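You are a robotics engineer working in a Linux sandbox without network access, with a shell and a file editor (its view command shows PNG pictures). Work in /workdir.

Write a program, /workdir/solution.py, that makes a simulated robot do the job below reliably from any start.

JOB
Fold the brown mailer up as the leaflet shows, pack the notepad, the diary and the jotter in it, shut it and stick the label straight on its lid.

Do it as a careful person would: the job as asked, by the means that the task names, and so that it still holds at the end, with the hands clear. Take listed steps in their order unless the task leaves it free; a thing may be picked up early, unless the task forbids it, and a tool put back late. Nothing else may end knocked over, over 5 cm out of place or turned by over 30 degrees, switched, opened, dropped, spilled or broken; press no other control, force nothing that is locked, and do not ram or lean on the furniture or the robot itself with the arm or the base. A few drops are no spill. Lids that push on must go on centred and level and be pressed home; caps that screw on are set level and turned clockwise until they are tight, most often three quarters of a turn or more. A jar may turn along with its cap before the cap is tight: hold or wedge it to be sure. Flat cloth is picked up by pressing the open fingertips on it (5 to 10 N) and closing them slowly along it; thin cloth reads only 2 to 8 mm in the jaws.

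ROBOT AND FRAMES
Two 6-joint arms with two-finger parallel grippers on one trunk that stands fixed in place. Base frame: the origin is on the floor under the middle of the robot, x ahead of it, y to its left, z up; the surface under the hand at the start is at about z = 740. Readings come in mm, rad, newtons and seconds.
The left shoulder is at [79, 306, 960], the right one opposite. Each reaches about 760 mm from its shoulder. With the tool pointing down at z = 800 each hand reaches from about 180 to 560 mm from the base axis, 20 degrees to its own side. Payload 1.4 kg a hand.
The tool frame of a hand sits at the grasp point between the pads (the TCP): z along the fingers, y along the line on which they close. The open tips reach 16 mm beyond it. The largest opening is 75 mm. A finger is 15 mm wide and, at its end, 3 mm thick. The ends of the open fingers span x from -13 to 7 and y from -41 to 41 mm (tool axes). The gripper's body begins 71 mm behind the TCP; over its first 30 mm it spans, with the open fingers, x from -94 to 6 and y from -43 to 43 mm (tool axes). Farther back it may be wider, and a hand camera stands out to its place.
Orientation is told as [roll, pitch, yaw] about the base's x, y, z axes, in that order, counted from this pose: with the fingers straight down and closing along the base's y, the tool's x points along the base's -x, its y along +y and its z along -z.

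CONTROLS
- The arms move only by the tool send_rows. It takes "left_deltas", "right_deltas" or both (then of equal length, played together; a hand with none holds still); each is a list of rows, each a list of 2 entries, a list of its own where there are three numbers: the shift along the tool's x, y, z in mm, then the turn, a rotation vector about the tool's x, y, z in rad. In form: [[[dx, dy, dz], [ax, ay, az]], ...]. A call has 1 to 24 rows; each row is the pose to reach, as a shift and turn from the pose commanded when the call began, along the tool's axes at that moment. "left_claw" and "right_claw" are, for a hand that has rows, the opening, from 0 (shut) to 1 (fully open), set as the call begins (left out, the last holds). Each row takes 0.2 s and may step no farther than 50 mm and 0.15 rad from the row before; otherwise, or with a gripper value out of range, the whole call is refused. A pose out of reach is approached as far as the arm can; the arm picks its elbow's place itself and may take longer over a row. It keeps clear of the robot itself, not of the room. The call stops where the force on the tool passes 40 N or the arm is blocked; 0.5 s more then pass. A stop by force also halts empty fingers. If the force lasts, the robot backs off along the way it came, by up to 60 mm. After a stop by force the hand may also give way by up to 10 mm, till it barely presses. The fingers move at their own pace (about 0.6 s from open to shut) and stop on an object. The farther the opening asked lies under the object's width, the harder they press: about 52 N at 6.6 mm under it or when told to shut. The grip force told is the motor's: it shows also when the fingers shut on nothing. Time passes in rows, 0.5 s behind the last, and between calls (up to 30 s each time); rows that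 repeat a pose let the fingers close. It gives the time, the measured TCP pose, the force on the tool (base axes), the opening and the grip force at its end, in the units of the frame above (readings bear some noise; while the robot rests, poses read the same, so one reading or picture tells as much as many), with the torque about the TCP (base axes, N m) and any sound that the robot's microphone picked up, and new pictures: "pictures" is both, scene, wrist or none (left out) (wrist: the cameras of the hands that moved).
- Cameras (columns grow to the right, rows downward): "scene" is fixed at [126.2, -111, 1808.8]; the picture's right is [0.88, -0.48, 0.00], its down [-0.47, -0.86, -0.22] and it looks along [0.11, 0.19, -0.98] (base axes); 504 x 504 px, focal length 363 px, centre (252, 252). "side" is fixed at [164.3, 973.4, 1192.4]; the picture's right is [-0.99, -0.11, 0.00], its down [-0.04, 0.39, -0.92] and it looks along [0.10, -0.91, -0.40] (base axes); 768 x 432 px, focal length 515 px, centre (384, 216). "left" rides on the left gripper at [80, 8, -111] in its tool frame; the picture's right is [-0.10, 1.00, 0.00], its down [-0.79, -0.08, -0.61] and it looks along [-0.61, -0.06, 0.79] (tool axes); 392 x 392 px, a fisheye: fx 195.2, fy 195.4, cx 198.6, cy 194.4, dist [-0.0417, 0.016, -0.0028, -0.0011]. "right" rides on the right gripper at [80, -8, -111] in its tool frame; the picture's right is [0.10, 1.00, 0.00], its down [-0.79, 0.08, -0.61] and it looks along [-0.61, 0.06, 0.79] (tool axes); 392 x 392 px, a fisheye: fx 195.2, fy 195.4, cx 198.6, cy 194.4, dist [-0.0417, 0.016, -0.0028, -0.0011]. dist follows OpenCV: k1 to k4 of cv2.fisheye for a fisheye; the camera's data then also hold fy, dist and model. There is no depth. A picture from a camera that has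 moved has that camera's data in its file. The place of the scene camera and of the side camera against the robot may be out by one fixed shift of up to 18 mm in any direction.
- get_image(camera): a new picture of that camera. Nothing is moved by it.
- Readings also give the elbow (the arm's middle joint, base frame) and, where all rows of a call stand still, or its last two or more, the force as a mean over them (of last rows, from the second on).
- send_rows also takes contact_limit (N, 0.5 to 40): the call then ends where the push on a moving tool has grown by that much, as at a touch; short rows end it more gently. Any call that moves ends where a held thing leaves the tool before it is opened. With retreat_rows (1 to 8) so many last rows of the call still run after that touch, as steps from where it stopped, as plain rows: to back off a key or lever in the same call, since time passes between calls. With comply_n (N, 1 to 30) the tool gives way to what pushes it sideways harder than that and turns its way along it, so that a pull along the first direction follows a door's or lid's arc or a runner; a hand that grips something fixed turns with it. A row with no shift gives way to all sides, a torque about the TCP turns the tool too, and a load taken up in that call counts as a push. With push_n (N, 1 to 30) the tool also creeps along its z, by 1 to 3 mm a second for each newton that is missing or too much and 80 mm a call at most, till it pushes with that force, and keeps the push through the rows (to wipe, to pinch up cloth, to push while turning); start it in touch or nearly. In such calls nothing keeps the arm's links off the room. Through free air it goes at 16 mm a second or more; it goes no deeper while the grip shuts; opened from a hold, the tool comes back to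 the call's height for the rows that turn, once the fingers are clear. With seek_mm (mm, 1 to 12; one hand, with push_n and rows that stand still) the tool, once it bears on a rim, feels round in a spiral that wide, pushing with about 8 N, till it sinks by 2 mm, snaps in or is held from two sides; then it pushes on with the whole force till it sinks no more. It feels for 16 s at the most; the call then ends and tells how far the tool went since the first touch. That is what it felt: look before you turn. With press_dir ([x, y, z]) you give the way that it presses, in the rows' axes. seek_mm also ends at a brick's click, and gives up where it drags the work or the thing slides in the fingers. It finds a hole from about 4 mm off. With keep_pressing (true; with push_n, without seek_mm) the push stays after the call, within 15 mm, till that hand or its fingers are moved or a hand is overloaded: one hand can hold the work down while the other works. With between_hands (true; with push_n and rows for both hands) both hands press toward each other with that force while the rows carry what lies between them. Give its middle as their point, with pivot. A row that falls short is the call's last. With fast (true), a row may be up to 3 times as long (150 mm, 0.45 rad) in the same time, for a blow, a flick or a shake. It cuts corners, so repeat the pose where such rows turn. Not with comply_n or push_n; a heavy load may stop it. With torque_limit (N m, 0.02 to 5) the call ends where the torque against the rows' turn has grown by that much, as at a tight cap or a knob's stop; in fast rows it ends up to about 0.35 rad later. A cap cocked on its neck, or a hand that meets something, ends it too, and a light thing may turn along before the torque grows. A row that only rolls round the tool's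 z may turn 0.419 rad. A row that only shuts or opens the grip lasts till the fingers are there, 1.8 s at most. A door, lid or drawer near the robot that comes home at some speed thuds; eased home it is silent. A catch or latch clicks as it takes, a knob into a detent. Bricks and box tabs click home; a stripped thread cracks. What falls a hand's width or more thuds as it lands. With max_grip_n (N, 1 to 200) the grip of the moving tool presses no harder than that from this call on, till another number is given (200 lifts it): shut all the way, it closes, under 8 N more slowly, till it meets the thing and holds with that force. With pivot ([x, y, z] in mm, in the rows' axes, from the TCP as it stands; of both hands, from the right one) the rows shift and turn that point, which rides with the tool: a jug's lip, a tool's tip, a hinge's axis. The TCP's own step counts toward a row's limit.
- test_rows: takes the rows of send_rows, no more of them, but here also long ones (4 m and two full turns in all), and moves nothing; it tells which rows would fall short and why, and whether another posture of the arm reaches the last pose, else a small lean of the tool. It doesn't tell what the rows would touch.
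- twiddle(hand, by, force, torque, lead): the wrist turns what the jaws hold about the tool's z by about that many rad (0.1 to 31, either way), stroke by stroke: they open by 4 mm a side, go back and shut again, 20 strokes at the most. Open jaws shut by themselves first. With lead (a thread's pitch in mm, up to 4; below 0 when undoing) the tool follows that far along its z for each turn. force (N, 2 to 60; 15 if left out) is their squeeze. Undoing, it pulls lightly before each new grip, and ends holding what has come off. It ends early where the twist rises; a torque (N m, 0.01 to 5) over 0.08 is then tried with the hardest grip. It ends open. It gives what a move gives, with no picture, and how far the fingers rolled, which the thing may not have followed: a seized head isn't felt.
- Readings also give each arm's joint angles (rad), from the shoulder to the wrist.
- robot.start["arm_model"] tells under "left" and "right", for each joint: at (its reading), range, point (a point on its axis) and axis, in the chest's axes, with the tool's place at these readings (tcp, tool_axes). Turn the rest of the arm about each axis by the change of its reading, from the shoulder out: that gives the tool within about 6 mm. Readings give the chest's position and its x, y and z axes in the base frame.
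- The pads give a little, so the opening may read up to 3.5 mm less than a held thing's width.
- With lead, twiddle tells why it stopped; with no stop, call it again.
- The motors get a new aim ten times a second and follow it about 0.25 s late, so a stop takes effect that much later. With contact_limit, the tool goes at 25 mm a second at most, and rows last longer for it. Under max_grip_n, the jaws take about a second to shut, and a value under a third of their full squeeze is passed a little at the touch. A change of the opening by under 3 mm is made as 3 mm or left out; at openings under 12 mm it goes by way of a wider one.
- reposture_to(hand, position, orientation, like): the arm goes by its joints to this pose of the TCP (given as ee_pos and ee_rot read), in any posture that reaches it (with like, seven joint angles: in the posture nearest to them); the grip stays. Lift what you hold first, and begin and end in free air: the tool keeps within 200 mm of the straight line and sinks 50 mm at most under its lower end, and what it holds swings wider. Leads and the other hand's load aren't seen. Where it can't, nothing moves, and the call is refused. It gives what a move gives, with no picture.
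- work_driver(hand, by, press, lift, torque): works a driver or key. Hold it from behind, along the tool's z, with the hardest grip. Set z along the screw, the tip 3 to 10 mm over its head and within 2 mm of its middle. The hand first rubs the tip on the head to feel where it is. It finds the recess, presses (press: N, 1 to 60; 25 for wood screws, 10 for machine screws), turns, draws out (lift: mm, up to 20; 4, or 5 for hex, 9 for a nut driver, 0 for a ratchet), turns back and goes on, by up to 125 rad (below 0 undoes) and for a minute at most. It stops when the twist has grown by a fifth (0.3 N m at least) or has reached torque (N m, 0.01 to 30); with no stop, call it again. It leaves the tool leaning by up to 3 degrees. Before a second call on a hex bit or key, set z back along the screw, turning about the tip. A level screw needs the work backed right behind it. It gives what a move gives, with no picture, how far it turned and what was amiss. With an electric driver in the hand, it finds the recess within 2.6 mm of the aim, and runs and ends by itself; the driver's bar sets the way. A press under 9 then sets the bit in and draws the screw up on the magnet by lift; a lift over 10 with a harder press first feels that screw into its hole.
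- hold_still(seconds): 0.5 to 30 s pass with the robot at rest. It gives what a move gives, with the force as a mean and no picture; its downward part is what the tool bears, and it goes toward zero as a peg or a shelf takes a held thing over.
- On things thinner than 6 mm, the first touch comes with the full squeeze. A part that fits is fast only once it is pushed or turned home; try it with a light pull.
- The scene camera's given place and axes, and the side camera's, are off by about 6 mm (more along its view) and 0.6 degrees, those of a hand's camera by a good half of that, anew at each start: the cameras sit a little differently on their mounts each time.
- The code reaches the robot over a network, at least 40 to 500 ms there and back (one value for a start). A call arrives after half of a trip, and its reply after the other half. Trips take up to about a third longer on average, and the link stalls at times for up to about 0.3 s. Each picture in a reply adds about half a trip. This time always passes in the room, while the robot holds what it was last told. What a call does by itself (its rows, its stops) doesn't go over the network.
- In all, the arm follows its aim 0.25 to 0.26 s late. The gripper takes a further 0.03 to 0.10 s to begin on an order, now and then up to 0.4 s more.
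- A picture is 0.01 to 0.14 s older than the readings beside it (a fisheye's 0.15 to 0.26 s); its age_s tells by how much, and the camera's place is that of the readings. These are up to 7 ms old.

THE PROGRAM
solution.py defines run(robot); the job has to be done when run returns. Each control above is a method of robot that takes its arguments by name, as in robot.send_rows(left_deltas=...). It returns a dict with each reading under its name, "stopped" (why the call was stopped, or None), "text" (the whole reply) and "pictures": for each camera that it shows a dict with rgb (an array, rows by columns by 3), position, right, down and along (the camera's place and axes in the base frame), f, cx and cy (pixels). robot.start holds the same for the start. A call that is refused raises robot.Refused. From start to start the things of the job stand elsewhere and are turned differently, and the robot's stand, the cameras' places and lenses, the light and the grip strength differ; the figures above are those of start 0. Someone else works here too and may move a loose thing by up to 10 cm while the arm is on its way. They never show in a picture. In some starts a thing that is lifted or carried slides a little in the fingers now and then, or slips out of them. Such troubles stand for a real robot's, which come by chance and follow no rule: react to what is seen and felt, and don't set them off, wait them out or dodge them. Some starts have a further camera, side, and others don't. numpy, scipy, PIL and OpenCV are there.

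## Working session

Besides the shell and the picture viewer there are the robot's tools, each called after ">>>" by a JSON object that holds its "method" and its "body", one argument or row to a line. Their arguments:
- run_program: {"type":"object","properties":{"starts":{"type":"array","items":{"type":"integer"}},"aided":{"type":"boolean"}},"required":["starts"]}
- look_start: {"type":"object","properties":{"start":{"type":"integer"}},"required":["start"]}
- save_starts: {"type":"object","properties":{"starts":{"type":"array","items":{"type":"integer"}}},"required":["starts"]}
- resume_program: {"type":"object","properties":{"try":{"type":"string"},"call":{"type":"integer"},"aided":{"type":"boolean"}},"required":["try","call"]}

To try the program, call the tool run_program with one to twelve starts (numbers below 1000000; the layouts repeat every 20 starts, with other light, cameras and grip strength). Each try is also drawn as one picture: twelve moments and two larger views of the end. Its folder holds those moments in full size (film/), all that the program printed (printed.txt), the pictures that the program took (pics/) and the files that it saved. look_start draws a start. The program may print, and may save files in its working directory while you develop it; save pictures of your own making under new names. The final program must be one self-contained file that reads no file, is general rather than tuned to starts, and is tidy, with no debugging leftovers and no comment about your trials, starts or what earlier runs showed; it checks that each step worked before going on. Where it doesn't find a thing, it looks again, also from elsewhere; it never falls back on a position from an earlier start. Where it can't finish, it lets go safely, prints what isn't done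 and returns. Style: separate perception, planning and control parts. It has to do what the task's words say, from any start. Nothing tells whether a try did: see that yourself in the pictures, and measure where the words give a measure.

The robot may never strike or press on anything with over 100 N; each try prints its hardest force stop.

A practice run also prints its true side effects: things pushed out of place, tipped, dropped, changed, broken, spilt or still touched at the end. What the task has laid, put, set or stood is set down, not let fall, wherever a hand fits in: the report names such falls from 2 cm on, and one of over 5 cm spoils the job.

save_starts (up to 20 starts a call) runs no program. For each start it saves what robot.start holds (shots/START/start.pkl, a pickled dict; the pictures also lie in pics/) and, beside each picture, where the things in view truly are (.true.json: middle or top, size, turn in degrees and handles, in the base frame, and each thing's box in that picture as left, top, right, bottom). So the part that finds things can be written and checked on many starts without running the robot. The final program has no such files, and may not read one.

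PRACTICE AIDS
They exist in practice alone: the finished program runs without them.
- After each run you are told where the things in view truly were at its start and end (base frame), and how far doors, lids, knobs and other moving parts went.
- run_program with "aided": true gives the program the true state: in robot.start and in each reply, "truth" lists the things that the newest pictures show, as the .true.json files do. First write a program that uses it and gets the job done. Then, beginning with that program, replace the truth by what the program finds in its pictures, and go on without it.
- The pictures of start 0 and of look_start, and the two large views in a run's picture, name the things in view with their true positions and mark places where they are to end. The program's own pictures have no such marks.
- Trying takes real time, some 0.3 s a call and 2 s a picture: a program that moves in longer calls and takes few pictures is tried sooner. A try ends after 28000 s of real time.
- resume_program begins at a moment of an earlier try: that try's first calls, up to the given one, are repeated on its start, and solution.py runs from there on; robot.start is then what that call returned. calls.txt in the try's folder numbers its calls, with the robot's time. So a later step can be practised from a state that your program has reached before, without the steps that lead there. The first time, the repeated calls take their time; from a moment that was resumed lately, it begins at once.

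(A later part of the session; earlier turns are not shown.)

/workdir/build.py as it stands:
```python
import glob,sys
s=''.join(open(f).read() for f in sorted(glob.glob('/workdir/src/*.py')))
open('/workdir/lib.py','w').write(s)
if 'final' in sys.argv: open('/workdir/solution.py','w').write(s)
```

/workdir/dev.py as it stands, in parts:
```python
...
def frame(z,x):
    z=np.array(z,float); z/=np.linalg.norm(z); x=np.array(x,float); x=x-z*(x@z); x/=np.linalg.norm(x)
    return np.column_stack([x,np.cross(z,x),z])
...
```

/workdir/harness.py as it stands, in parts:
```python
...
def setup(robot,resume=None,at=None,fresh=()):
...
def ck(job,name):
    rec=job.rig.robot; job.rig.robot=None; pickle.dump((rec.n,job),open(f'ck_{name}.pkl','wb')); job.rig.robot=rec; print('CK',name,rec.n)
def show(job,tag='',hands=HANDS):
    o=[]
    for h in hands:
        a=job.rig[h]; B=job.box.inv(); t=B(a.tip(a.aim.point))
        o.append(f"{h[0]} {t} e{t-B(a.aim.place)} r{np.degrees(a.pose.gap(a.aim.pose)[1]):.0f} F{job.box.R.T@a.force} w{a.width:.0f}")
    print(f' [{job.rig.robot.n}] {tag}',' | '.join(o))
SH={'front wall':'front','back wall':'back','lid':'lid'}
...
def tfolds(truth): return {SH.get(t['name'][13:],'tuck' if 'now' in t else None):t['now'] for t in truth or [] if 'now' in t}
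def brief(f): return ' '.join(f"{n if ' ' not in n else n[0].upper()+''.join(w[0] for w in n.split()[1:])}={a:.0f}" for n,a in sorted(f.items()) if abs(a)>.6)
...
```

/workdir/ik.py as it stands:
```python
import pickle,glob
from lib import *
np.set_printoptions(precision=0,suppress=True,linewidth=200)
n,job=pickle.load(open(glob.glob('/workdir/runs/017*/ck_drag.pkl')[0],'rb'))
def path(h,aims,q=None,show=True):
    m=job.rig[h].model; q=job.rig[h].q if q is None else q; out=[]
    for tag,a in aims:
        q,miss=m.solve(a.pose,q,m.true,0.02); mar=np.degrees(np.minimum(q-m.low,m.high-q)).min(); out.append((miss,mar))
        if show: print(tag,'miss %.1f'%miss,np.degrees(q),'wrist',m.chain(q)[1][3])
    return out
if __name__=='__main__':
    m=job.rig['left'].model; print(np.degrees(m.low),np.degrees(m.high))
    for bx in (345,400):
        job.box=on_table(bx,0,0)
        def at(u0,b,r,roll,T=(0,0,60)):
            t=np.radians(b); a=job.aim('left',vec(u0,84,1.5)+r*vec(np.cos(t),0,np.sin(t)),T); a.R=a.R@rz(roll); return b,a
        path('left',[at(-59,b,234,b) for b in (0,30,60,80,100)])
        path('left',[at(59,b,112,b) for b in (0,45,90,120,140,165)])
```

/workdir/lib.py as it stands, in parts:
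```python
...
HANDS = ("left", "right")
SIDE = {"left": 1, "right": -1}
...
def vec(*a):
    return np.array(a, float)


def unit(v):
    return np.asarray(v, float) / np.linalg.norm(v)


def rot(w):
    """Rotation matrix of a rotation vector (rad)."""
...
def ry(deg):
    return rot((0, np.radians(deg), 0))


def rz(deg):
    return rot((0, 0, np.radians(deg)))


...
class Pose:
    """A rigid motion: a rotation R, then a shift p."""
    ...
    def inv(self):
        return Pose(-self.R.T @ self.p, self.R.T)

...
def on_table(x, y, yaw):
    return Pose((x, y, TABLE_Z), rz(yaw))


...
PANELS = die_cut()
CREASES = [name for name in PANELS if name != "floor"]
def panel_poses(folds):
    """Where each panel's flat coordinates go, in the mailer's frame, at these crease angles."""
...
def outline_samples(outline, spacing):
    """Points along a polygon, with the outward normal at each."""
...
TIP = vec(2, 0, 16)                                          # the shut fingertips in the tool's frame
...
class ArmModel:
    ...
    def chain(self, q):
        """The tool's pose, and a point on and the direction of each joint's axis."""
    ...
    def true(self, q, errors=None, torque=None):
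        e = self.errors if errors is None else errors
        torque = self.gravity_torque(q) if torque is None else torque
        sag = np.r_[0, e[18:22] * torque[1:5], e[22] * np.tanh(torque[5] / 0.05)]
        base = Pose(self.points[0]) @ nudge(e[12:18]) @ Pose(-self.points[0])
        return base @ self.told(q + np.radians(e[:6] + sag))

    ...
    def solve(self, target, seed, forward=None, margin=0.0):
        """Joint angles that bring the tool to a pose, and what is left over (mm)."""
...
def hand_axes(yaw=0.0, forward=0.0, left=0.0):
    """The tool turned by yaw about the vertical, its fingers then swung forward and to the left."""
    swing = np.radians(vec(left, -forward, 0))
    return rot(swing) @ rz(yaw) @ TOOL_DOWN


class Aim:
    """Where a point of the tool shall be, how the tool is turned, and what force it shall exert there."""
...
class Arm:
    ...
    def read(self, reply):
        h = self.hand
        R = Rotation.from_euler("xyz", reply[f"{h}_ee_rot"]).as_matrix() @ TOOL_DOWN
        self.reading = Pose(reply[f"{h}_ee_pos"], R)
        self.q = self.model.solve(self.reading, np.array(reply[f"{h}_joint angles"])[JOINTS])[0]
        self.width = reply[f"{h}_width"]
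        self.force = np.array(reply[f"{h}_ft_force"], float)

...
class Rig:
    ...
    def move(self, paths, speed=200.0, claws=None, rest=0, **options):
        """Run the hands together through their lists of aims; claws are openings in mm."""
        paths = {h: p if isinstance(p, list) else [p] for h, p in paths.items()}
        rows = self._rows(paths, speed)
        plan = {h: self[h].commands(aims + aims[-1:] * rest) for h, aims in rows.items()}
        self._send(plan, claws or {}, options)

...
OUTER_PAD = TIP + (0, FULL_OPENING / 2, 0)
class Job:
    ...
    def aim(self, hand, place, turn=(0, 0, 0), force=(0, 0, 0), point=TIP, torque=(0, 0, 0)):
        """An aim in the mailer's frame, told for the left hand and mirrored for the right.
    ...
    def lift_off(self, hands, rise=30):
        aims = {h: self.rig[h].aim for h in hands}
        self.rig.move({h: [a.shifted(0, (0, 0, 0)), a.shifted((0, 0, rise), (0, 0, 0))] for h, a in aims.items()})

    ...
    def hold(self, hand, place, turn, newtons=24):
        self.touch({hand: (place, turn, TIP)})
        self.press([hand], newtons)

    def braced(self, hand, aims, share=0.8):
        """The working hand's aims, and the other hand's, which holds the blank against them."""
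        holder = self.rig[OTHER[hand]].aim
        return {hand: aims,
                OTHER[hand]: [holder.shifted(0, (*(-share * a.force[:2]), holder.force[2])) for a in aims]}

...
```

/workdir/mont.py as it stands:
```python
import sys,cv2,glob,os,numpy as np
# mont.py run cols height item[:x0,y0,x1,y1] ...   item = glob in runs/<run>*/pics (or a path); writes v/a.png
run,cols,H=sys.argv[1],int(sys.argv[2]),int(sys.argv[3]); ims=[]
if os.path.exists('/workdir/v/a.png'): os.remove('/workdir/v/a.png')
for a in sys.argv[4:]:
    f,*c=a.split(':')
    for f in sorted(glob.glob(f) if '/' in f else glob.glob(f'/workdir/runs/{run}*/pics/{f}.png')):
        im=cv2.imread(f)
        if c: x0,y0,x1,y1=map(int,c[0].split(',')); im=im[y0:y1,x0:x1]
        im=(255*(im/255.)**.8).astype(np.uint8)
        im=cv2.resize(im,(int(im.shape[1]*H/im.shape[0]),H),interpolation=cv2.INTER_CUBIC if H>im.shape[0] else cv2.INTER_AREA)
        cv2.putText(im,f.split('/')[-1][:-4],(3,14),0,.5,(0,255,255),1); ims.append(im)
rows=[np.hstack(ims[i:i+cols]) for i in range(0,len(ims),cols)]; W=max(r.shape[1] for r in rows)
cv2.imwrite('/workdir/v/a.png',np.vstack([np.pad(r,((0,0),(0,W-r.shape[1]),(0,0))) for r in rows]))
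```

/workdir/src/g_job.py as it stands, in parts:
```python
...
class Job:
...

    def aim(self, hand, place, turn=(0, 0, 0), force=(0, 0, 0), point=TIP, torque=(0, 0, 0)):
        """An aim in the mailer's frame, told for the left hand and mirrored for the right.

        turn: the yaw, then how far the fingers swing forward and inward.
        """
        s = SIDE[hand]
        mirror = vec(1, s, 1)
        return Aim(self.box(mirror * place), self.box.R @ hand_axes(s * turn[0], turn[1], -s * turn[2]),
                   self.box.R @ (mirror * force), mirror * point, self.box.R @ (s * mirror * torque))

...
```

```bash
cd /workdir; cat >> harness.py <<'E'
CEN={'back':(88,0),'front':(-87.7,0),'lid':(174.2,0),'tuck':(257,0),'floor':(0,0)}
for h,s in SIDE.items():
    for n,c in (('back ear',(86.7,131)),('front ear',(-86.7,131)),('inner',(0,201.5)),('wing',(175.6,118.5)),('outer',(0,137.4)),('top',(0,169.8))): CEN[f'{h} {n}']=(c[0],s*c[1])
def tstate(T,box,folds):
    """true pose and folds from a truth list; unseen folds are fitted, starting from the given ones"""
    seen=tfolds(T); miss=[n for n in CREASES if n not in seen]; obs={}
    for t in T:
        if 'now' in t: obs[SH.get(t['name'][13:],'tuck')]=t
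        if t['name']=='brown mailer': obs['floor']=t
    def st(x): return Pose(box.p+x[:3],rot(x[3:6]*.01)@box.R),dict(seen,**{n:folds.get(n,0)+a for n,a in zip(miss,x[6:])})
    def res(x):
        B,f=st(x); P=panel_poses(f); r=[x[6:]*.01]
        for n,t in obs.items():
            r.append((B@P[n])((*CEN[n],1.5))-t['centre']-vec(0,0,.5))
            if n!='floor': r.append(50*((B@P[n]).R@vec(*PANELS[n][2],0)-t['axis']))
        return np.concatenate(r)
    return st(least_squares(res,np.zeros(6+len(miss))).x)
def see(job,tag,cams=('side','scene'),use=True):
    rec=job.rig.robot; rec.tag='_'+tag; T=[]
    for c in cams: T+=rec.get_image(camera=c).get('truth') or []
    rec.tag=''; B,f=tstate(T,job.box,job.folds); seen=tfolds(T)
    e=Rotation.from_matrix(B.R).as_euler('ZYX',degrees=True)
    print(f'  TRUE[{rec.n}] {tag}',B.p-(0,0,740),'ypr',e,brief(seen),('| ~'+brief({n:a for n,a in f.items() if n not in seen})) if len(seen)<16 else '')
    job.folds=f; rec.B=B
    if use: job.box=on_table(*B.p[:2],B.yaw) if np.abs(e[1:]).max()<4 else job.box
    return B,f
E
cat > t12.py <<'E'
from ik import *
L='left'
def at(b,g,r=116,v=82,w=3,lift=0):
    # pinch in the lid's plane, wrist g degrees from the radial direction toward +v
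    P=Pose((59,0,1.5+lift),ry(-b))
    t=np.radians(g); z=-vec(np.cos(t),np.sin(t),0); y=vec(0,0,-1); R=np.column_stack([np.cross(y,z),y,z])
    return b,Aim(job.box(P((r,v,0))),job.box.R@P.R@R)
for bx,by in ((345,0),(385,0),(345,-80),(300,60)):
    job.box=on_table(bx,by,0)
    for g in (45,60,75,90):
        q=job.rig[L].q
        o=path(L,[at(b,g,130) for b in (90,110,130,140,150,160,170)],show=False); o2=path(L,[at(b,g,130) for b in (90,60,40,30,20,10,0)],show=False)
        print(bx,by,g,[f'{m:.0f}/{a:.0f}' for m,a in o],[f'{m:.0f}/{a:.0f}' for m,a in o2[1:]])
E
python3 t12.py
```

```text
345 0 45 ['0/45', '0/36', '0/10', '4/1', '129/1', '351/1', '271/1'] ['82/1', '151/9', '175/9', '202/10', '232/10', '262/10']
345 0 60 ['0/29', '0/31', '0/7', '31/1', '228/1', '480/1', '520/1'] ['0/8', '98/1', '124/1', '150/1', '177/1', '205/1']
345 0 75 ['0/14', '0/18', '0/9', '98/1', '229/1', '407/1', '293/1'] ['0/10', '88/1', '91/7', '97/6', '101/4', '92/2']
345 0 90 ['0/3', '41/1', '132/1', '194/1', '256/1', '307/1', '295/1'] ['0/2', '0/1', '1/1', '2/1', '2/1', '2/1']
385 0 45 ['0/44', '0/45', '0/18', '0/8', '99/1', '280/1', '197/1'] ['71/1', '134/1', '165/1', '197/1', '229/1', '261/1']
385 0 60 ['0/29', '0/35', '0/16', '0/7', '155/1', '333/1', '565/1'] ['76/1', '110/11', '136/11', '163/11', '191/11', '219/11']
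385 0 75 ['0/14', '0/17', '0/18', '17/1', '156/1', '278/1', '398/1'] ['0/10', '50/1', '69/1', '84/1', '92/1', '88/1']
385 0 90 ['0/2', '10/1', '84/1', '132/1', '185/1', '237/1', '279/1'] ['0/1', '2/1', '2/1', '3/1', '3/1', '3/1']
345 -80 45 ['0/49', '0/45', '0/22', '0/15', '7/1', '152/1', '300/1'] ['14/1', '84/1', '115/1', '145/1', '174/1', '203/1']
345 -80 60 ['0/35', '0/36', '0/16', '0/3', '150/1', '282/1', '438/1'] ['0/22', '42/1', '68/1', '92/1', '110/1', '113/1']
345 -80 75 ['0/22', '0/31', '0/4', '98/1', '225/1', '331/1', '513/1'] ['0/12', '0/7', '2/4', '17/2', '23/1', '23/1']
345 -80 90 ['0/6', '36/1', '130/1', '196/1', '271/1', '323/1', '377/1'] ['0/12', '0/10', '0/10', '0/10', '0/10', '0/9']
300 60 45 ['0/43', '0/25', '38/1', '164/1', '167/1', '195/1', '245/1'] ['6/1', '206/5', '218/7', '234/9', '254/9', '276/9']
300 60 60 ['0/27', '0/23', '46/1', '82/1', '177/1', '233/1', '253/1'] ['0/5', '142/1', '176/1', '198/1', '219/1', '240/1']
300 60 75 ['0/12', '0/11', '0/4', '36/1', '99/1', '157/1', '214/1'] ['0/6', '169/1', '182/1', '155/1', '140/6', '128/8']
300 60 90 ['116/1', '222/1', '328/1', '379/1', '426/1', '471/1', '512/1'] ['74/1', '159/1', '154/1', '118/1', '106/1', '91/1']
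```

```bash
cd /workdir; cat > clr.py <<'E'
"""offline clearance + reach check"""
from ik import *
from matplotlib.path import Path as _P
E
python3 -c "import matplotlib" 2>&1; cat > clr.py <<'E'
"""offline clearance + reach check"""
from ik import job
from lib import *
np.set_printoptions(precision=0,suppress=True,linewidth=200)
OUT=[(5,16),(-9,16),(-20,0),(-40,-20),(-65,-40),(-94,-55),(-94,-71),(5,-71)]
def grid(poly,step):
    p=np.array(poly,np.float32); e=outline_samples(poly,step)[0]
    g=[(a,b) for a in np.arange(p[:,0].min(),p[:,0].max(),step*2) for b in np.arange(p[:,1].min(),p[:,1].max(),step*2) if cv2.pointPolygonTest(p,(float(a),float(b)),False)>0]
    return np.vstack([e,p]+([g] if g else []))
FG=grid(OUT,3)
def cyl(a,b,r):
    a,b=np.array(a,float),np.array(b,float); d=unit(b-a); e=unit(np.cross(d,(.3,.5,.81))); f=np.cross(d,e)
    return np.array([a+(b-a)*s+r*(np.cos(t)*e+np.sin(t)*f) for s in np.linspace(0,1,max(2,int(np.linalg.norm(b-a)/8))) for t in np.linspace(0,6.28,20)])
def boxp(x,y,z): return np.array([(a,b,c) for a in np.linspace(*x,12) for b in np.linspace(*y,10) for c in np.linspace(*z,3)])
def parts(h,q,w):
    m=job.rig[h].model; T=m.true(q); t0,pts,ax=m.chain(q); C=T@t0.inv(); o={}
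    th=np.interp(FG[:,1],(-71,-62,16),(6,25,3))
    for n,s in (('f+',1),('f-',-1)):
        P=np.vstack([np.c_[FG[:,0],s*(w/2+k*th),FG[:,1]] for k in (0,.5,1)]); o[n]=T(P[P[:,2]<4]); o['tip'+n[1]]=T(P[P[:,2]>=4])
    o['plate']=T(boxp((-94,6),(-43,43),(-88,-71))); o['motor']=T(cyl((-46,0,-88),(-46,0,-190),29))
    o['cam']=T(np.vstack([boxp((68,103),(-18+8*SIDE[h],18+8*SIDE[h]),(-136,-100)),cyl((0,0,-105),(80,0,-120),10)]))
    c=T((-46,0,-164)); a=C.R@ax[4]; a=a if a@(c-m.points[0])*1>0 or True else -a
    k=C(pts[3])-c; a=a if a@k>0 else -a
    o['j5']=cyl(c,c+100*a,28); o['fore']=cyl(C(pts[3]),C(pts[2]),32)
    return o
PG={n:grid(p[3],2.5) for n,p in PANELS.items()}
from scipy.spatial import cKDTree
def world(box,folds):
    P=panel_poses(folds); return {n:cKDTree((box@P[n])(np.c_[g,np.full(len(g),1.5)])) for n,g in PG.items()}
def ab(n): return n if ' ' not in n else n[0].upper()+''.join(w[0] for w in n.split()[1:])
Q={}
def check(tag,h,aim,w=0,folds={},lim=10,other=None,box=None):
    m=job.rig[h].model; q,miss=m.solve(aim.pose,Q.get(h,job.rig[h].q),m.true,.02)
    if miss>3:
        q2,m2=m.solve(aim.pose,job.rig[h].q,m.true,.02)
        if m2<miss: q,miss=q2,m2
    Q[h]=q; mar=np.degrees(np.minimum(q-m.low,m.high-q)); o=parts(h,q,w); W=world(box or job.box,folds); out=[]
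    for n,P in o.items():
        if not n.startswith('tip'):
            d={k:t.query(P,distance_upper_bound=40)[0].min()-1.5 for k,t in W.items()}
            out+=[f'{n}/{ab(k)}:{v:.0f}' for k,v in d.items() if v<lim]
            if P[:,2].min()-740<lim-4: out.append(f'{n}/table:{P[:,2].min()-740:.0f}')
        e=np.linalg.norm(np.maximum(np.c_[P[:,0]-165,P[:,2]-860,800-P[:,2]],0),axis=1).min()
        if e<25: out.append(f'{n}/PLATE:{e:.0f}')
    if other is not None:
        d=cKDTree(np.vstack(list(other.values()))).query(np.vstack(list(o.values())))[0].min()
        if d<60: out.append(f'OTHER:{d:.0f}')
    print(tag,h[0],'MISS %.0f'%miss if miss>1 else '',f'J{mar.argmin()+1}:{mar.min():.0f}',' '.join(out))
    return o
E
cat > t13.py <<'E'
from clr import *
A=job.aim; L,R=HANDS
job.box=on_table(345,0,0)
m=job.rig[L].model; q=m.solve(A(L,(0,0,0)).pose,m.at)[0]; T,p,a=m.chain(q); print(T.inv()(p),a@T.R)
for place,turn in (((-35,30,3),(-60,30,10)),((-45,60,3),(-60,20,45)),((-48,50,3),(-75,25,40)),((-48,50,3),(-90,30,30)),((-48,70,3),(-90,20,45)),((-48,70,3),(-110,20,45))):
    for b in (100,110,120,130): check(f'{place}{turn} b={b}',R,A(R,place,turn),0,{'back':b,'lid':6})
E
python3 t13.py
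```

```text
Traceback (most recent call last):
  File "<string>", line 1, in <module>
    import matplotlib
ModuleNotFoundError: No module named 'matplotlib'
[[ 287.  300. -163.]
 [ 272.  287. -204.]
 [ 118.  147. -366.]
 [ -44.   -0. -240.]
 [ -73.  -27. -166.]
 [ -44.    0. -131.]] [[ 0.  0.  1.]
 [-1.  1. -0.]
 [-1.  1. -0.]
 [-1.  1. -0.]
 [-1. -1.  0.]
 [ 0. -0. -1.]]
(-35, 30, 3)(-60, 30, 10) b=100 r  J3:48 f+/floor:8 cam/PLATE:22 j5/PLATE:7
(-35, 30, 3)(-60, 30, 10) b=110 r  J3:48 f+/floor:8 plate/lid:8 cam/PLATE:22 j5/PLATE:7
(-35, 30, 3)(-60, 30, 10) b=120 r  J3:48 f+/floor:8 f-/lid:1 plate/lid:0 plate/tuck:8 motor/tuck:8 cam/PLATE:22 j5/PLATE:7
(-35, 30, 3)(-60, 30, 10) b=130 r  J3:48 f+/floor:8 f+/lid:-0 f-/lid:-0 plate/lid:-1 plate/tuck:-0 motor/lid:-0 motor/tuck:-1 cam/PLATE:22 j5/tuck:-1 j5/PLATE:7
(-45, 60, 3)(-60, 20, 45) b=100 r  J3:22 f+/floor:7 f+/front:8 f-/floor:6 cam/table:1 j5/PLATE:16
(-45, 60, 3)(-60, 20, 45) b=110 r  J3:22 f+/floor:7 f+/front:8 f-/floor:6 plate/lid:2 plate/Rw:2 cam/table:1 j5/PLATE:16
(-45, 60, 3)(-60, 20, 45) b=120 r  J3:22 f+/floor:7 f+/front:8 f+/lid:6 f-/floor:6 f-/lid:-1 plate/lid:0 plate/tuck:0 plate/Rw:1 motor/Rw:9 cam/table:1 j5/PLATE:16
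(-45, 60, 3)(-60, 20, 45) b=130 r  J3:22 f+/floor:7 f+/front:8 f+/lid:-1 f+/tuck:3 f-/floor:6 f-/lid:-1 f-/Rw:3 plate/lid:-0 plate/tuck:-0 plate/Rw:0 motor/lid:2 motor/tuck:2 motor/Rw:-0 cam/table:1 j5/PLATE:16
(-48, 50, 3)(-75, 25, 40) b=100 r  J3:21 f+/floor:6 f+/front:6 f-/floor:7 f-/front:9 j5/PLATE:0
(-48, 50, 3)(-75, 25, 40) b=110 r  J3:21 f+/floor:6 f+/front:6 f-/floor:7 f-/front:9 j5/PLATE:0
(-48, 50, 3)(-75, 25, 40) b=120 r  J3:21 f+/floor:6 f+/front:6 f-/floor:7 f-/front:9 plate/lid:-1 plate/tuck:-1 j5/PLATE:0
(-48, 50, 3)(-75, 25, 40) b=130 r  J3:21 f+/floor:6 f+/front:6 f+/lid:7 f+/tuck:4 f-/floor:7 f-/front:9 f-/lid:0 f-/tuck:0 plate/lid:0 plate/tuck:-0 plate/Rw:1 motor/lid:-0 motor/tuck:-0 motor/Rw:4 j5/PLATE:0
(-48, 50, 3)(-90, 30, 30) b=100 r  J3:24 f+/floor:5 f+/front:5 f-/floor:9 f-/front:10 j5/PLATE:0
(-48, 50, 3)(-90, 30, 30) b=110 r  J3:24 f+/floor:5 f+/front:5 f-/floor:9 f-/front:10 j5/PLATE:0
(-48, 50, 3)(-90, 30, 30) b=120 r  J3:24 f+/floor:5 f+/front:5 f-/floor:9 f-/front:10 j5/PLATE:0
(-48, 50, 3)(-90, 30, 30) b=130 r  J3:24 f+/floor:5 f+/front:5 f-/floor:9 f-/front:10 plate/lid:1 plate/tuck:-0 motor/tuck:7 j5/PLATE:0
(-48, 70, 3)(-90, 20, 45) b=100 r  J3:17 f+/floor:5 f+/front:5 f-/floor:7 f-/front:9 cam/table:6 j5/PLATE:0
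(-48, 70, 3)(-90, 20, 45) b=110 r  J3:17 f+/floor:5 f+/front:5 f-/floor:7 f-/front:9 cam/table:6 j5/PLATE:0
(-48, 70, 3)(-90, 20, 45) b=120 r  J3:17 f+/floor:5 f+/front:5 f-/floor:7 f-/front:9 plate/lid:9 plate/tuck:7 cam/table:6 j5/PLATE:0
(-48, 70, 3)(-90, 20, 45) b=130 r  J3:17 f+/floor:5 f+/front:5 f-/floor:7 f-/front:9 f-/lid:0 f-/tuck:0 plate/lid:-0 plate/tuck:0 plate/Rw:0 motor/lid:5 motor/tuck:7 motor/Rw:6 cam/table:6 j5/PLATE:0
(-48, 70, 3)(-110, 20, 45) b=100 r  J3:14 f+/floor:4 f+/front:4 f-/floor:8 plate/PLATE:21 j5/PLATE:0
(-48, 70, 3)(-110, 20, 45) b=110 r  J3:14 f+/floor:4 f+/front:4 f-/floor:8 plate/PLATE:21 j5/PLATE:0
(-48, 70, 3)(-110, 20, 45) b=120 r  J3:14 f+/floor:4 f+/front:4 f-/floor:8 plate/PLATE:21 j5/PLATE:0
(-48, 70, 3)(-110, 20, 45) b=130 r  J3:14 f+/floor:4 f+/front:4 f-/floor:8 plate/lid:6 plate/tuck:2 plate/Rw:7 plate/PLATE:21 j5/PLATE:0
```

```bash
cd /workdir; python3 - <<'E'
import re
s=open('clr.py').read()
s=s.replace("""; a=a if a@(c-m.points[0])*1>0 or True else -a
    k=C(pts[3])-c; a=a if a@k>0 else -a""","")
open('clr.py','w').write(s)
E
cat > t13.py <<'E'
from clr import *
A=job.aim; L,R=HANDS
job.box=on_table(345,0,0)
m=job.rig[R].model; q=m.solve(A(R,(0,0,0)).pose,m.at)[0]; T,p,a=m.chain(q); print(p[4]-p[0],a[4]*10)
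for place,turn in (((-48,40,3),(-75,25,40)),((-48,30,3),(-90,30,30)),((-48,30,3),(-90,40,20)),((-48,30,3),(-90,40,35))):
    for b in (110,120,130): check(f'{place}{turn} b={b}',R,A(R,place,turn),0,{'back':b,'lid':6},lim=8)
E
python3 t13.py | sed 's/f.\/f[a-z]*:[0-9]//g'
```

```text
[360. 327.   3.] [-7. -7.  0.]
(-48, 40, 3)(-75, 25, 40) b=110 r  J3:22    j5/PLATE:0
(-48, 40, 3)(-75, 25, 40) b=120 r  J3:22    plate/lid:-1 plate/tuck:-1 j5/PLATE:0
(-48, 40, 3)(-75, 25, 40) b=130 r  J3:22   f+/lid:7 f+/tuck:4  f-/lid:0 f-/tuck:0 plate/lid:0 plate/tuck:-0 plate/Rw:3 motor/lid:-0 motor/tuck:-0 j5/PLATE:0
(-48, 30, 3)(-90, 30, 30) b=110 r  J3:28   j5/PLATE:0
(-48, 30, 3)(-90, 30, 30) b=120 r  J3:28   j5/PLATE:0
(-48, 30, 3)(-90, 30, 30) b=130 r  J3:28   plate/lid:1 plate/tuck:-0 motor/tuck:7 j5/PLATE:0
(-48, 30, 3)(-90, 40, 20) b=110 r  J3:32   plate/PLATE:22 motor/PLATE:0 j5/PLATE:0
(-48, 30, 3)(-90, 40, 20) b=120 r  J3:32   plate/PLATE:22 motor/PLATE:0 j5/PLATE:0
(-48, 30, 3)(-90, 40, 20) b=130 r  J3:32   plate/PLATE:22 motor/PLATE:0 j5/PLATE:0
(-48, 30, 3)(-90, 40, 35) b=110 r  J3:21     plate/PLATE:17 motor/PLATE:0 j5/PLATE:0
(-48, 30, 3)(-90, 40, 35) b=120 r  J3:21     plate/PLATE:17 motor/PLATE:0 j5/PLATE:0
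(-48, 30, 3)(-90, 40, 35) b=130 r  J3:21     plate/PLATE:17 motor/PLATE:0 j5/PLATE:0
```

```bash
cd /workdir; sed -i 's/a=C.R@ax\[4\]/a=C.R@ax[4]*SIDE[h]/' clr.py; python3 t13.py | sed 's/f.\/f[a-z]*:[0-9]//g'
```

```text
[360. 327.   3.] [-7. -7.  0.]
(-48, 40, 3)(-75, 25, 40) b=110 r  J3:22   
(-48, 40, 3)(-75, 25, 40) b=120 r  J3:22    plate/lid:-1 plate/tuck:-1 j5/tuck:1
(-48, 40, 3)(-75, 25, 40) b=130 r  J3:22   f+/lid:7 f+/tuck:4  f-/lid:0 f-/tuck:0 plate/lid:0 plate/tuck:-0 plate/Rw:3 motor/lid:-0 motor/tuck:-0 j5/tuck:0
(-48, 30, 3)(-90, 30, 30) b=110 r  J3:28  
(-48, 30, 3)(-90, 30, 30) b=120 r  J3:28  
(-48, 30, 3)(-90, 30, 30) b=130 r  J3:28   plate/lid:1 plate/tuck:-0 motor/tuck:7 j5/tuck:6
(-48, 30, 3)(-90, 40, 20) b=110 r  J3:32   plate/PLATE:22 motor/PLATE:0 j5/PLATE:9
(-48, 30, 3)(-90, 40, 20) b=120 r  J3:32   plate/PLATE:22 motor/PLATE:0 j5/PLATE:9
(-48, 30, 3)(-90, 40, 20) b=130 r  J3:32   plate/PLATE:22 motor/PLATE:0 j5/PLATE:9
(-48, 30, 3)(-90, 40, 35) b=110 r  J3:21     plate/PLATE:17 motor/PLATE:0 j5/PLATE:5
(-48, 30, 3)(-90, 40, 35) b=120 r  J3:21     plate/PLATE:17 motor/PLATE:0 j5/PLATE:5
(-48, 30, 3)(-90, 40, 35) b=130 r  J3:21     plate/PLATE:17 motor/PLATE:0 j5/PLATE:5
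```

```bash
cd /workdir; cat runs/027*/solution.py; cat runs/027*/log.txt; cat runs/021*/solution.py; cat runs/021*/log.txt
```

```text
import sys
sys.path.insert(0,'/workdir')
from harness import *
@guard
def run(robot):
    job,rec=setup(robot,('021','wing')); rig=job.rig
    A=job.aim; here=job.here; L,R='left','right'; Z=vec(0,0,1)
    T=(0,0,60); H=(-60,30,10); P=OUTER_PAD
    rig.move({L:A(L,(185,165,40),T,point=P),R:A(R,(-35,-30,50),H)},claws={L:75})
    job.hold(R,(-35,-30,3),H,22)
    rig.move({L:[A(L,(185,160,6),T,point=P),A(L,(185,135,5),T,point=P)]},speed=50,rest=1); show(job,'under',[L]); snap(job,'u',(L,))
    ck(job,'under')
    for v,f in ((115,(0,-3,1)),(98,(0,-4,1.5)),(80,(0,-4,1.5))):
        rig.move(job.braced(L,[A(L,(185,v,5),T,f,P)]),speed=30,rest=1); show(job,'in'); snap(job,'u',(L,))
    ck(job,'in')
    def at(b,r,v):
        t=np.radians(b); rad=vec(np.cos(t),0,np.sin(t)); tg=vec(-np.sin(t),0,np.cos(t))
        a=A(L,vec(59,v,1.5)+r*rad-2*tg,T,(250+b*1.5)/r*tg,P)
        a.R=a.R@rz(ROLL*b); return a
    ROLL=.55
    print(job.box.R.T@at(90,100,80).R)
    for leg in ([(10,126,80),(20,126,78)],[(30,120,75),(45,116,75)],[(60,116,75),(75,110,75)],[(85,90,75),(90,50,75)]):
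        rig.move(job.braced(L,[at(*a) for a in leg]),speed=50,rest=1); show(job,str(leg[-1])); snap(job,'b',(L,'side'))
    ck(job,'b90')
resumed at 52 off 0.2
 [57] under l [184.9 137.4   4.7] e[-0.1  2.4 -0.3] r0 F[ 6.4  1.5 -1.5] w75
  TRUE[58] u ([344.0, -3.0, 741.0], 4.0, 0) Lw=14
CK under 58
 [59] in l [180.8 108.    5.9] e[-4.2 -7.   0.9] r1 F[-0.4  1.8 -1.4] w75 | r [-38.1  28.7   1.8] e[-2.3 -1.3 -1.7] r0 F[ 0.5 -2.5 19.3] w0
  TRUE[60] u ([344.0, -3.0, 741.0], 4.0, 0) back=1 Lw=22
 [61] in l [181.5  89.5   8.8] e[-3.5 -8.5  3.8] r1 F[ 2.4  2.6 -1.9] w75 | r [-38.6  29.1   1.8] e[-2.8 -0.8 -1.8] r0 F[-0.1 -3.3 17.9] w0
  TRUE[62] u ([344.0, -3.0, 741.0], 4.0, 0) back=4 Lw=25 lid=1
 [63] in l [182.8  72.4   9.4] e[-2.2 -7.6  4.4] r2 F[-5.5  2.  -1.3] w75 | r [-38.9  29.5   1.8] e[-3.1 -0.5 -1.7] r1 F[ 0.4 -3.6 18.8] w0
  TRUE[64] u ([343.0, -3.0, 741.0], 3.0, 0) back=6 Lw=25 lid=3
CK in 64
[[-0.6  0.8  0. ]
 [ 0.4  0.3 -0.9]
 [-0.7 -0.6 -0.5]]
 [65] (20, 126, 78) l [175.5  78.8  38. ] e[-2.6  0.8 -4.7] r1 F[ 5.9  1.7 -4. ] w75 | r [-38.4  27.9   2.1] e[-2.7 -2.1 -1.4] r1 F[ 0.4  0.1 19.7] w0
  TRUE[67] b ([343.0, -3.0, 743.0], 3.0, 1) back=14 front=1 Lw=25 lid=7
 [68] (45, 116, 75) l [148.5  79.4  81.2] e[ 6.   4.4 -0.9] r1 F[ 6.6  1.3 -1.5] w75 | r [-37.2  26.7   2.3] e[-1.4 -3.3 -1.3] r0 F[-1.6 -1.7 18.4] w0
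  TRUE[70] b ([343.0, -3.0, 743.0], 3.0, 2) back=37 front=2 Lw=20 lid=8
 [71] (75, 110, 75) l [ 89.1  75.7 107.9] e[-0.3  0.7  0.7] r0 F[ 6.5  0.4 -0.1] w75 | r [-36.4  27.3   1.7] e[-0.6 -2.6 -1.8] r0 F[-1.9 -1.4 19. ] w0
  TRUE[73] b ([343.0, -3.0, 741.0], 3.0, 0) back=72 front=1 Lw=16 lid=8
 [74] (90, 50, 75) l [87.  69.3 81.6] e[26.  -5.7 30.1] r8 F[ 5.7  6.6 12.2] w75 | r [-35.6  27.8   2.2] e[ 0.1 -2.2 -1.4] r0 F[-4.9 -0.8 18.1] w0
  TRUE[76] b ([343.0, -3.0, 741.0], 3.0, 0) back=43 front=1 Lw=25 lid=60 tuck=-3
CK b90 76
import sys
sys.path.insert(0,'/workdir')
from harness import *
def run(robot):
    job,rec=setup(robot,('017','drag')); rig=job.rig
    A=job.aim; here=job.here; L,R='left','right'; Z=vec(0,0,1)
    rig.move({L:A(L,(180,152,40),(0,5,15),point=OUTER_PAD),R:A(R,(165,50,40),(0,10,20))},claws={L:75})
    job.hold(R,(165,50,3),(0,10,20))
    print(job.pry(L,(180,146,0),(0,1,0),48.5,(0,5,15),OUTER_PAD,9,2,55)); f=snap(job,'wing',(L,'side'))
    job.lift_off([R],50); ck(job,'wing')
    if f['left wing']<12: return
    T=(0,0,50)
    rig.move({L:A(L,(175,175,40),T),R:A(R,(-35,-30,50),(80,35,10))},claws={L:0})
    job.hold(R,(-35,-30,3),(80,35,10)); show(job,'held')
    rig.move({L:[A(L,(175,165,9),T),A(L,(175,135,7),T),A(L,(175,112,6),T)]},speed=50,rest=1); show(job,'under',[L]); snap(job,'under',(L,'side'))
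    ck(job,'under')
    def at(b,r,v,back=0):
        t=np.radians(b); rad=vec(np.cos(t),0,np.sin(t)); tg=vec(-np.sin(t),0,np.cos(t))
        return A(L,vec(59,v,1.5)+r*rad-4*tg,(0,-back,50),300/r*tg)
    for leg in ([(8,116,106),(14,116,97),(22,116,88),(30,116,85)],[(45,116,85),(60,116,85)],[(75,110,85),(90,100,85,5)],[(100,75,85,10),(110,50,85,10)],[(122,48,85,10),(135,48,85,10)]):
        rig.move(job.braced(L,[at(*a) for a in leg]),speed=50,rest=1); show(job,str(leg[-1])); snap(job,'b',(L,'side'))
    rig.move(job.braced(L,[at(110,48,85,10),at(85,50,90,10).shifted(0,(0,0,0)),A(L,(75,190,90),T)]),speed=80); snap(job,'off',(L,'side'))
    ck(job,'back')
resumed at 39 off 0.9
True
  TRUE[51] wing ([344.0, -3.0, 742.0], 4.0, 0) Lw=14
CK wing 52
```

```bash
cd /workdir; cat > solution.py <<'E'
import sys
sys.path.insert(0,'/workdir')
from harness import *
@guard
def run(robot):
    job,rec=setup(robot,('021','wing')); rig=job.rig
    A=job.aim; here=job.here; L,R='left','right'; Z=vec(0,0,1)
    T=(0,0,60); H=(-90,30,30); P=OUTER_PAD
    rig.move({L:A(L,(185,165,40),T,point=P),R:A(R,(-46,25,50),H)},claws={L:75})
    job.hold(R,(-46,25,3),H,22)
    rig.move({L:[A(L,(185,160,6),T,point=P),A(L,(185,135,5),T,point=P)]},speed=50)
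    rig.move(job.braced(L,[A(L,(185,v,5),T,f,P) for v,f in ((115,(0,-2,1)),(98,(0,-2.5,1.5)),(82,(0,-2.5,1.5)))]),speed=30,rest=1); show(job,'in')
    def at(b,M,w,down=0,r=116,v=82,off=1.5):
        t=np.radians(b); rad=vec(np.cos(t),0,np.sin(t)); tg=vec(-np.sin(t),0,np.cos(t))
        a=A(L,vec(59,v,1.5)+r*rad-off*tg,T,M/r*tg-down*rad,TIP+(0,w/2,0))
        a.R=a.R@rz(min(b,90)); return a
    rig.move(job.braced(L,[at(b,M,75,r=r) for b,M,r in ((8,250,125),(15,400,123),(30,420,120),(45,420,118),(60,420,116),(75,420,116),(90,420,116),(105,420,116),(120,420,116))]),speed=80,rest=1); show(job,'120'); see(job,'b',(L,'side'))
    rig.move(job.braced(L,[at(b,M,75) for b,M in ((105,250),(88,120),(75,0))]),speed=120); show(job,'75'); see(job,'b',(L,'side'))
    job.lift_off([R],40); rig.move({R:A(R,(-60,240,150),(-90,20,10))},claws={R:50}); ck(job,'b120')
    rig.move({L:at(70,0,16)},claws={L:16},rest=3); show(job,'narrow',[L]); see(job,'b',(L,'side'))
    rig.move({L:[at(b,0,16,off=12) for b in (55,40,25,12)]},speed=100,rest=1); show(job,'tipped',[L]); see(job,'b',(L,'side',R,'scene')); ck(job,'tipped')
E
```

```text
(no output)
```

>>> {"method": "resume_program", "body": {
  "try": "runs/021_start15",
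  "call": 52,
  "aided": true
}}

```text
start 15: the program ran to its end; ended at 104 s after 22 calls; force stops 0; side effects: order box lid is still touched; order box left dust is still touched; picture: runs/032_start15/film.png
truly, at the start (base frame, mm): brown mailer middle [322.0, -11.0, 741.0], turned -82.0 degrees; notepad middle [342.0, 322.0, 748.0], turned -13.0 degrees; brown mailer inside top [326.0, -10.0, 743.0], turned -82.0 degrees; diary middle [472.0, 390.0, 748.0], turned 6.0 degrees; jotter middle [472.0, 270.0, 748.0], turned -127.0 degrees; label middle [506.0, -268.0, 815.0], turned -88.0 degrees; brown mailer front wall middle [235.0, -23.0, 741.0], turned to 0.0 degrees (shut 90.0, open 0.0); brown mailer left inner wall middle [295.0, 189.0, 741.0], turned to 0.0 degrees (shut 90.0, open 0.0); brown mailer right front ear middle [254.0, -153.0, 741.0], turned to -0.0 degrees (shut 90.0, open 0.0); brown mailer right outer wall middle [341.0, -147.0, 741.0], turned to 0.0 degrees (shut 90.0, open 0.0); brown mailer left wall top middle [299.0, 157.0, 741.0], turned to 0.0 degrees (shut 90.0, open 0.0); brown mailer left back ear middle [390.0, 131.0, 741.0], turned to 0.0 degrees (shut 90.0, open 0.0); brown mailer left front ear middle [219.0, 107.0, 741.0], turned to -0.0 degrees (shut 90.0, open 0.0); brown mailer back wall middle [410.0, 1.0, 741.0], turned to -0.0 degrees (shut 90.0, open 0.0); brown mailer left outer wall middle [304.0, 125.0, 741.0], turned to 0.0 degrees (shut 90.0, open 0.0); brown mailer right wall top middle [345.0, -179.0, 741.0], turned to 0.0 degrees (shut 90.0, open 0.0)
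truly, at the end (base frame, mm): brown mailer middle [353.0, -4.0, 781.0], turned -82.0 degrees; notepad middle [342.0, 322.0, 748.0], turned -13.0 degrees; brown mailer inside top [357.0, -4.0, 779.0], turned -82.0 degrees; diary middle [472.0, 390.0, 748.0], turned 6.0 degrees; jotter middle [472.0, 270.0, 748.0], turned -127.0 degrees; label middle [506.0, -268.0, 815.0], turned -88.0 degrees; brown mailer left lid wing middle [491.0, 134.0, 776.0], turned to 23.1 degrees (shut 90.0, open 0.0); brown mailer lid middle [508.0, 19.0, 768.0], turned to 0.6 degrees (shut 90.0, open 0.0); brown mailer left back ear middle [405.0, 136.0, 748.0], turned to 0.0 degrees (shut 90.0, open 0.0); brown mailer back wall middle [425.0, 6.0, 748.0], turned to 53.5 degrees (shut 90.0, open 0.0); brown mailer right front ear middle [308.0, -143.0, 838.0], turned to 0.1 degrees (shut 90.0, open 0.0); brown mailer tuck flap middle [588.0, 30.0, 786.0], turned to 0.1 degrees (shut 90.0, open 0.0); brown mailer left outer wall middle [333.0, 132.0, 781.0], turned to 0.3 degrees (shut 90.0, open 0.0); brown mailer right inner wall middle [383.0, -204.0, 781.0], turned to -0.0 degrees (shut 90.0, open 0.0); brown mailer left wall top middle [329.0, 164.0, 781.0], turned to -0.0 degrees (shut 90.0, open 0.0); brown mailer right wall top middle [378.0, -172.0, 781.0], turned to -0.0 degrees (shut 90.0, open 0.0)
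truly, parts that move: brown mailer front wall turns from 90 (shut) to 0 (open) degrees: 0 at the start, 0 to 1.4 on the way, 1.3 at the end; brown mailer left inner wall turns from 90 (shut) to 0 (open) degrees: 0 at the start, 0 to 0 on the way, -0 at the end; brown mailer right front ear turns from 90 (shut) to 0 (open) degrees: -0 at the start, -0 to 0.1 on the way, 0.1 at the end; brown mailer right outer wall turns from 90 (shut) to 0 (open) degrees: 0 at the start, 0 to 0.5 on the way, 0.4 at the end; brown mailer left wall top turns from 90 (shut) to 0 (open) degrees: 0 at the start, 0 to 0 on the way, -0 at the end; brown mailer left back ear turns from 90 (shut) to 0 (open) degrees: 0 at the start, 0 to 0 on the way, 0 at the end; brown mailer left front ear turns from 90 (shut) to 0 (open) degrees: -0 at the start, -0 to -0 on the way, 0 at the end; brown mailer back wall turns from 90 (shut) to 0 (open) degrees: -0 at the start, -0 to 125.7 on the way, 53.5 at the end
```

```bash
cd /workdir; cat runs/032*/log.txt; python3 mont.py 032 3 380 'p*_b_side:130,0,600,400' 'p*tipped_side:130,0,600,400' 'p*tipped_right' 'p*tipped_left'
```

```text
resumed at 52 off 0.2
 [58] in l [182.2  79.2   7.2] e[-2.8 -2.8  2.2] r1 F[ 1.1  3.1 -1.4] w75 | r [-45.9 -26.8   1.2] e[-1.6 -3.7 -3. ] r1 F[-2.6 -4.3 18. ] w0
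 [59] 120 l [-9.3 85.6 93.2] e[-11.6   3.6  -9.5] r3 F[ 5.4 -0.9 -1. ] w75 | r [-44.2 -28.6   1.2] e[ 0.2 -5.4 -3. ] r1 F[-0.7  0.3 16.5] w0
  TRUE[61] b [348.   -0.5   0.6] ypr [ 3.4 -0.1 -0. ] back=126 front=1 Lw=16 lid=6 | ~
 [62] 75 l [ 91.6  82.9 111.9] e[ 1.1  0.9 -1.3] r0 F[-6.6 -0.8  1. ] w75 | r [-41.7 -32.9   0.4] e[-2.4 -6.4 -3.8] r2 F[ 0.3 -2.3 17.6] w0
  TRUE[64] b [347.9  -0.6   0.6] ypr [ 3.4 -0.1  0.1] back=77 front=1 Lw=16 lid=2 | ~
CK b120 66
 [67] narrow l [ 99.9  83.  108.7] e[-0.1  1.  -1.3] r1 F[-4.4 -0.4  0.3] w16
  TRUE[69] b [337.5  -3.2   0.5] ypr [7.3 0.  0. ] back=67 Lw=16 lid=2 | ~front=1
 [70] tipped l [173.3  81.6  15.7] e[-1.6 -0.4  1.8] r1 F[-3.7  0.1  2.3] w16
  TRUE[74] b [352.1  -4.3  40.1] ypr [ 8.4 41.   0.1] back=54 Lw=23 | ~front=1
CK tipped 74
```

View /workdir/v/a.png

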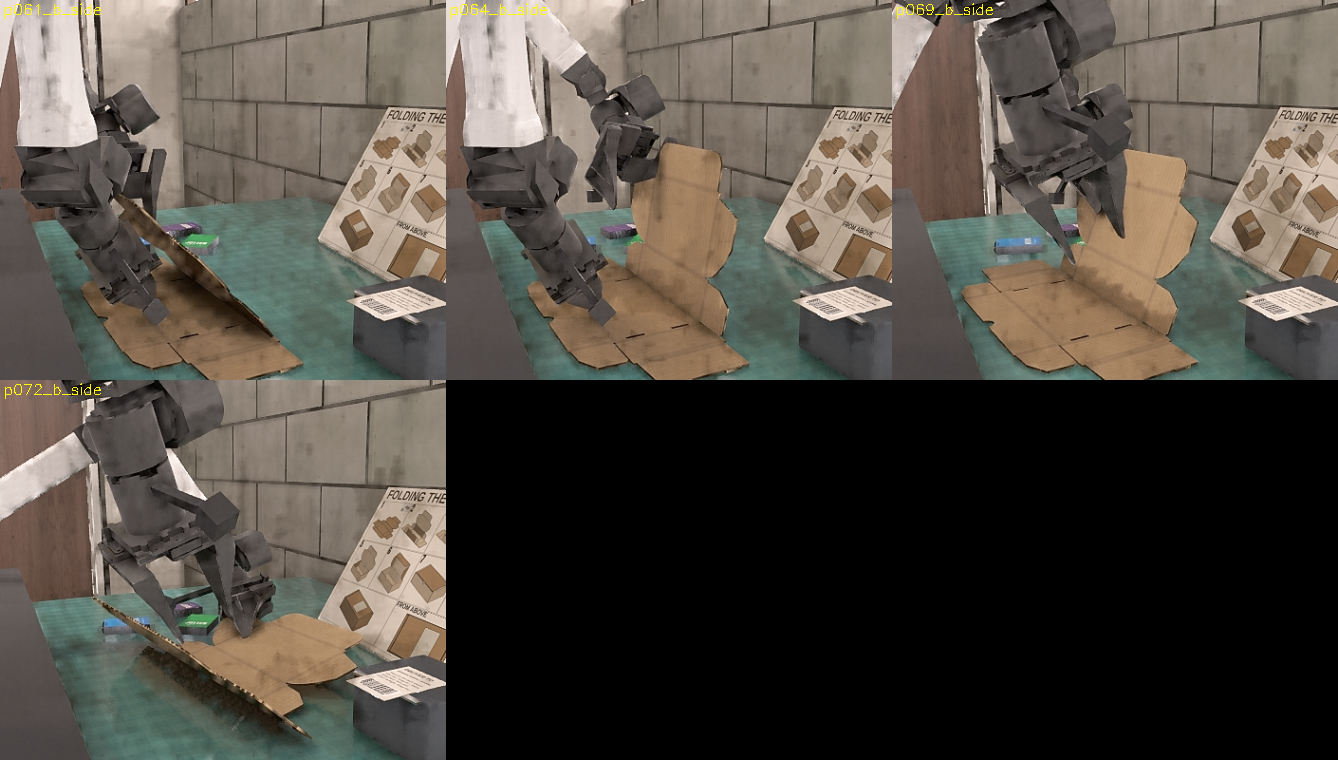

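```bash
cd /workdir; python3 - <<'E'
s=open('src/g_job.py').read()
s=s.replace('''    def aim(self, hand, place, turn=(0, 0, 0), force=(0, 0, 0), point=TIP, torque=(0, 0, 0)):''','''    def aim(self, hand, place, turn=(0, 0, 0), force=(0, 0, 0), point=TIP, torque=(0, 0, 0), frame=None):''')
s=s.replace('''        return Aim(self.box(mirror * place), self.box.R @ hand_axes(s * turn[0], turn[1], -s * turn[2]),''','''        frame = frame or self.box
        return Aim(frame(mirror * place), frame.R @ hand_axes(s * turn[0], turn[1], -s * turn[2]),''')
open('src/g_job.py','w').write(s)
E
python3 build.py
cat > t13.py <<'E'
from clr import *
A=job.aim; L,R=HANDS
for bx in (345,390):
  job.box=on_table(bx,0,5)
  for ph,f in ((41,0),(30,25),(15,60),(0,90),(0,105),(0,120)):
    B=job.box@Pose((59,0,0),ry(ph))@Pose((-59,0,0)); F=B@panel_poses({'front':f})['front']
    check(f'{bx} pinch {ph} {f}',R,A(R,(-94,45,1.5),(-90,90,0),frame=F),50 if f==0 else 3,{'back':55 if f==0 else 62,'front':f},box=B)
job.box=on_table(390,0,0)
for pl,t in (((30,60,3),(-60,10,35)),((30,70,3),(-90,5,40)),((30,70,3),(0,20,40)),((25,80,3),(-90,10,30))):
  o=check(f'hold {pl} {t}',L,A(L,pl,t),0,{'back':62,'front':90})
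  F=job.box@panel_poses({'front':100})['front']; check(' pinch',R,A(R,(-94,45,1.5),(-90,90,0),frame=F),40,{'back':62,'front':100},other=o)
  for f in (60,90,130,170):
    F=job.box@panel_poses({'front':f})['front']; p=job.box.inv()(F((-105,-40,-2)))*(1,-1,1)
    check(f' push {f}',R,A(R,p,(-90,30 if f<100 else 15,15)),0,{'back':62,'front':f},other=o)
E
python3 t13.py | sed 's/f.\/f[a-z]*:[-0-9]*//g'
```

```text
345 pinch 41 0 r  J3:43 plate/PLATE:22
345 pinch 30 25 r  J3:49  
345 pinch 15 60 r  J4:52  
345 pinch 0 90 r  J4:42  
345 pinch 0 105 r  J4:24  
345 pinch 0 120 r  J4:3   j5/lid:-1 j5/tuck:1
390 pinch 41 0 r  J3:45 
390 pinch 30 25 r  J3:53  
390 pinch 15 60 r  J4:51  
390 pinch 0 90 r  J4:38  
390 pinch 0 105 r  J4:17  
390 pinch 0 120 r MISS 66 J4:1 j5/lid:-1 j5/tuck:-1
hold (30, 60, 3) (-60, 10, 35) l  J5:60  
 pinch r  J4:25 OTHER:2
 push 60 r  J3:41  
 push 90 r  J3:44  
 push 130 r  J3:60  OTHER:35
 push 170 r  J3:62 OTHER:15
hold (30, 70, 3) (-90, 5, 40) l  J5:53  
 pinch r  J4:25 OTHER:0
 push 60 r  J3:41  
 push 90 r  J3:44  
 push 130 r  J3:60  OTHER:21
 push 170 r  J3:62 OTHER:15
hold (30, 70, 3) (0, 20, 40) l  J3:53  f+/Lbe:4 f+/Lw:0  f-/Lw:3 cam/Lfe:6
 pinch r  J4:25 OTHER:42
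 push 60 r  J3:41  
 push 90 r  J3:44  
 push 130 r  J3:60 
 push 170 r  J3:62 
hold (25, 80, 3) (-90, 10, 30) l  J3:57 
 pinch r  J4:25 OTHER:2
 push 60 r  J3:41  
 push 90 r  J3:44   OTHER:48
 push 130 r  J3:60  OTHER:12
 push 170 r  J3:62 OTHER:1
```

```bash
cd /workdir; cat > t13.py <<'E'
from clr import *
A=job.aim; L,R=HANDS
def fr(f,ph=0): return job.box@Pose((59,0,0),ry(ph))@Pose((-59,0,0))@Pose((-59,0,1.5),ry(f-90))@Pose((59,0,-1.5))
for bx in (345,):
  job.box=on_table(bx,0,5)
  for ph,f in ((41,0),(30,25),(15,60),(0,90),(0,105)):
    B=job.box@Pose((59,0,0),ry(ph))@Pose((-59,0,0))
    check(f'{bx} pinch {ph} {f}',R,A(R,(-59,60,36),(-90,0,20),frame=fr(f,ph)),50 if f==0 else 3,{'back':55 if f==0 else 62,'front':f},box=B)
job.box=on_table(390,0,0)
for pl,t in (((25,70,3),(-30,15,40)),((25,80,3),(-60,10,40)),((25,80,3),(-90,10,40))):
  o=check(f'hold {pl} {t}',L,A(L,pl,t),0,{'back':62,'front':90})
  check(' pinch',R,A(R,(-59,60,36),(-90,0,20),frame=fr(100)),40,{'back':62,'front':100},other=o)
  for f in (60,90,130,170):
    check(f' push {f}',R,A(R,fr(f)((-62.5,-45,48))*(1,-1,1)-job.box.p*(1,-1,1),(-90,30 if f<100 else 15,25)),0,{'back':62,'front':f},other=o)
E
python3 t13.py | sed 's/f.\/f[a-z]*:[-0-9]*//g'
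```

```text
345 pinch 41 0 r  J3:19 f+/PLATE:19
345 pinch 30 25 r  J3:27  
345 pinch 15 60 r  J3:40  
345 pinch 0 90 r  J3:52  
345 pinch 0 105 r  J4:42  
hold (25, 70, 3) (-30, 15, 40) l  J5:56  f+/lid:10 f+/Lw:9  plate/Lw:4 cam/Lfe:9
 pinch r  J4:46 
 push 60 r  J3:31  
 push 90 r  J3:34  
 push 130 r  J3:51 
 push 170 r  J3:53 
hold (25, 80, 3) (-60, 10, 40) l  J5:54  
 pinch r  J4:46 OTHER:52
 push 60 r  J3:31  
 push 90 r  J3:34  
 push 130 r  J3:51 
 push 170 r  J3:53 OTHER:55
hold (25, 80, 3) (-90, 10, 40) l  J3:52  
 pinch r  J4:46 OTHER:47
 push 60 r  J3:31  
 push 90 r  J3:34  
 push 130 r  J3:51  OTHER:53
 push 170 r  J3:53 OTHER:40
```

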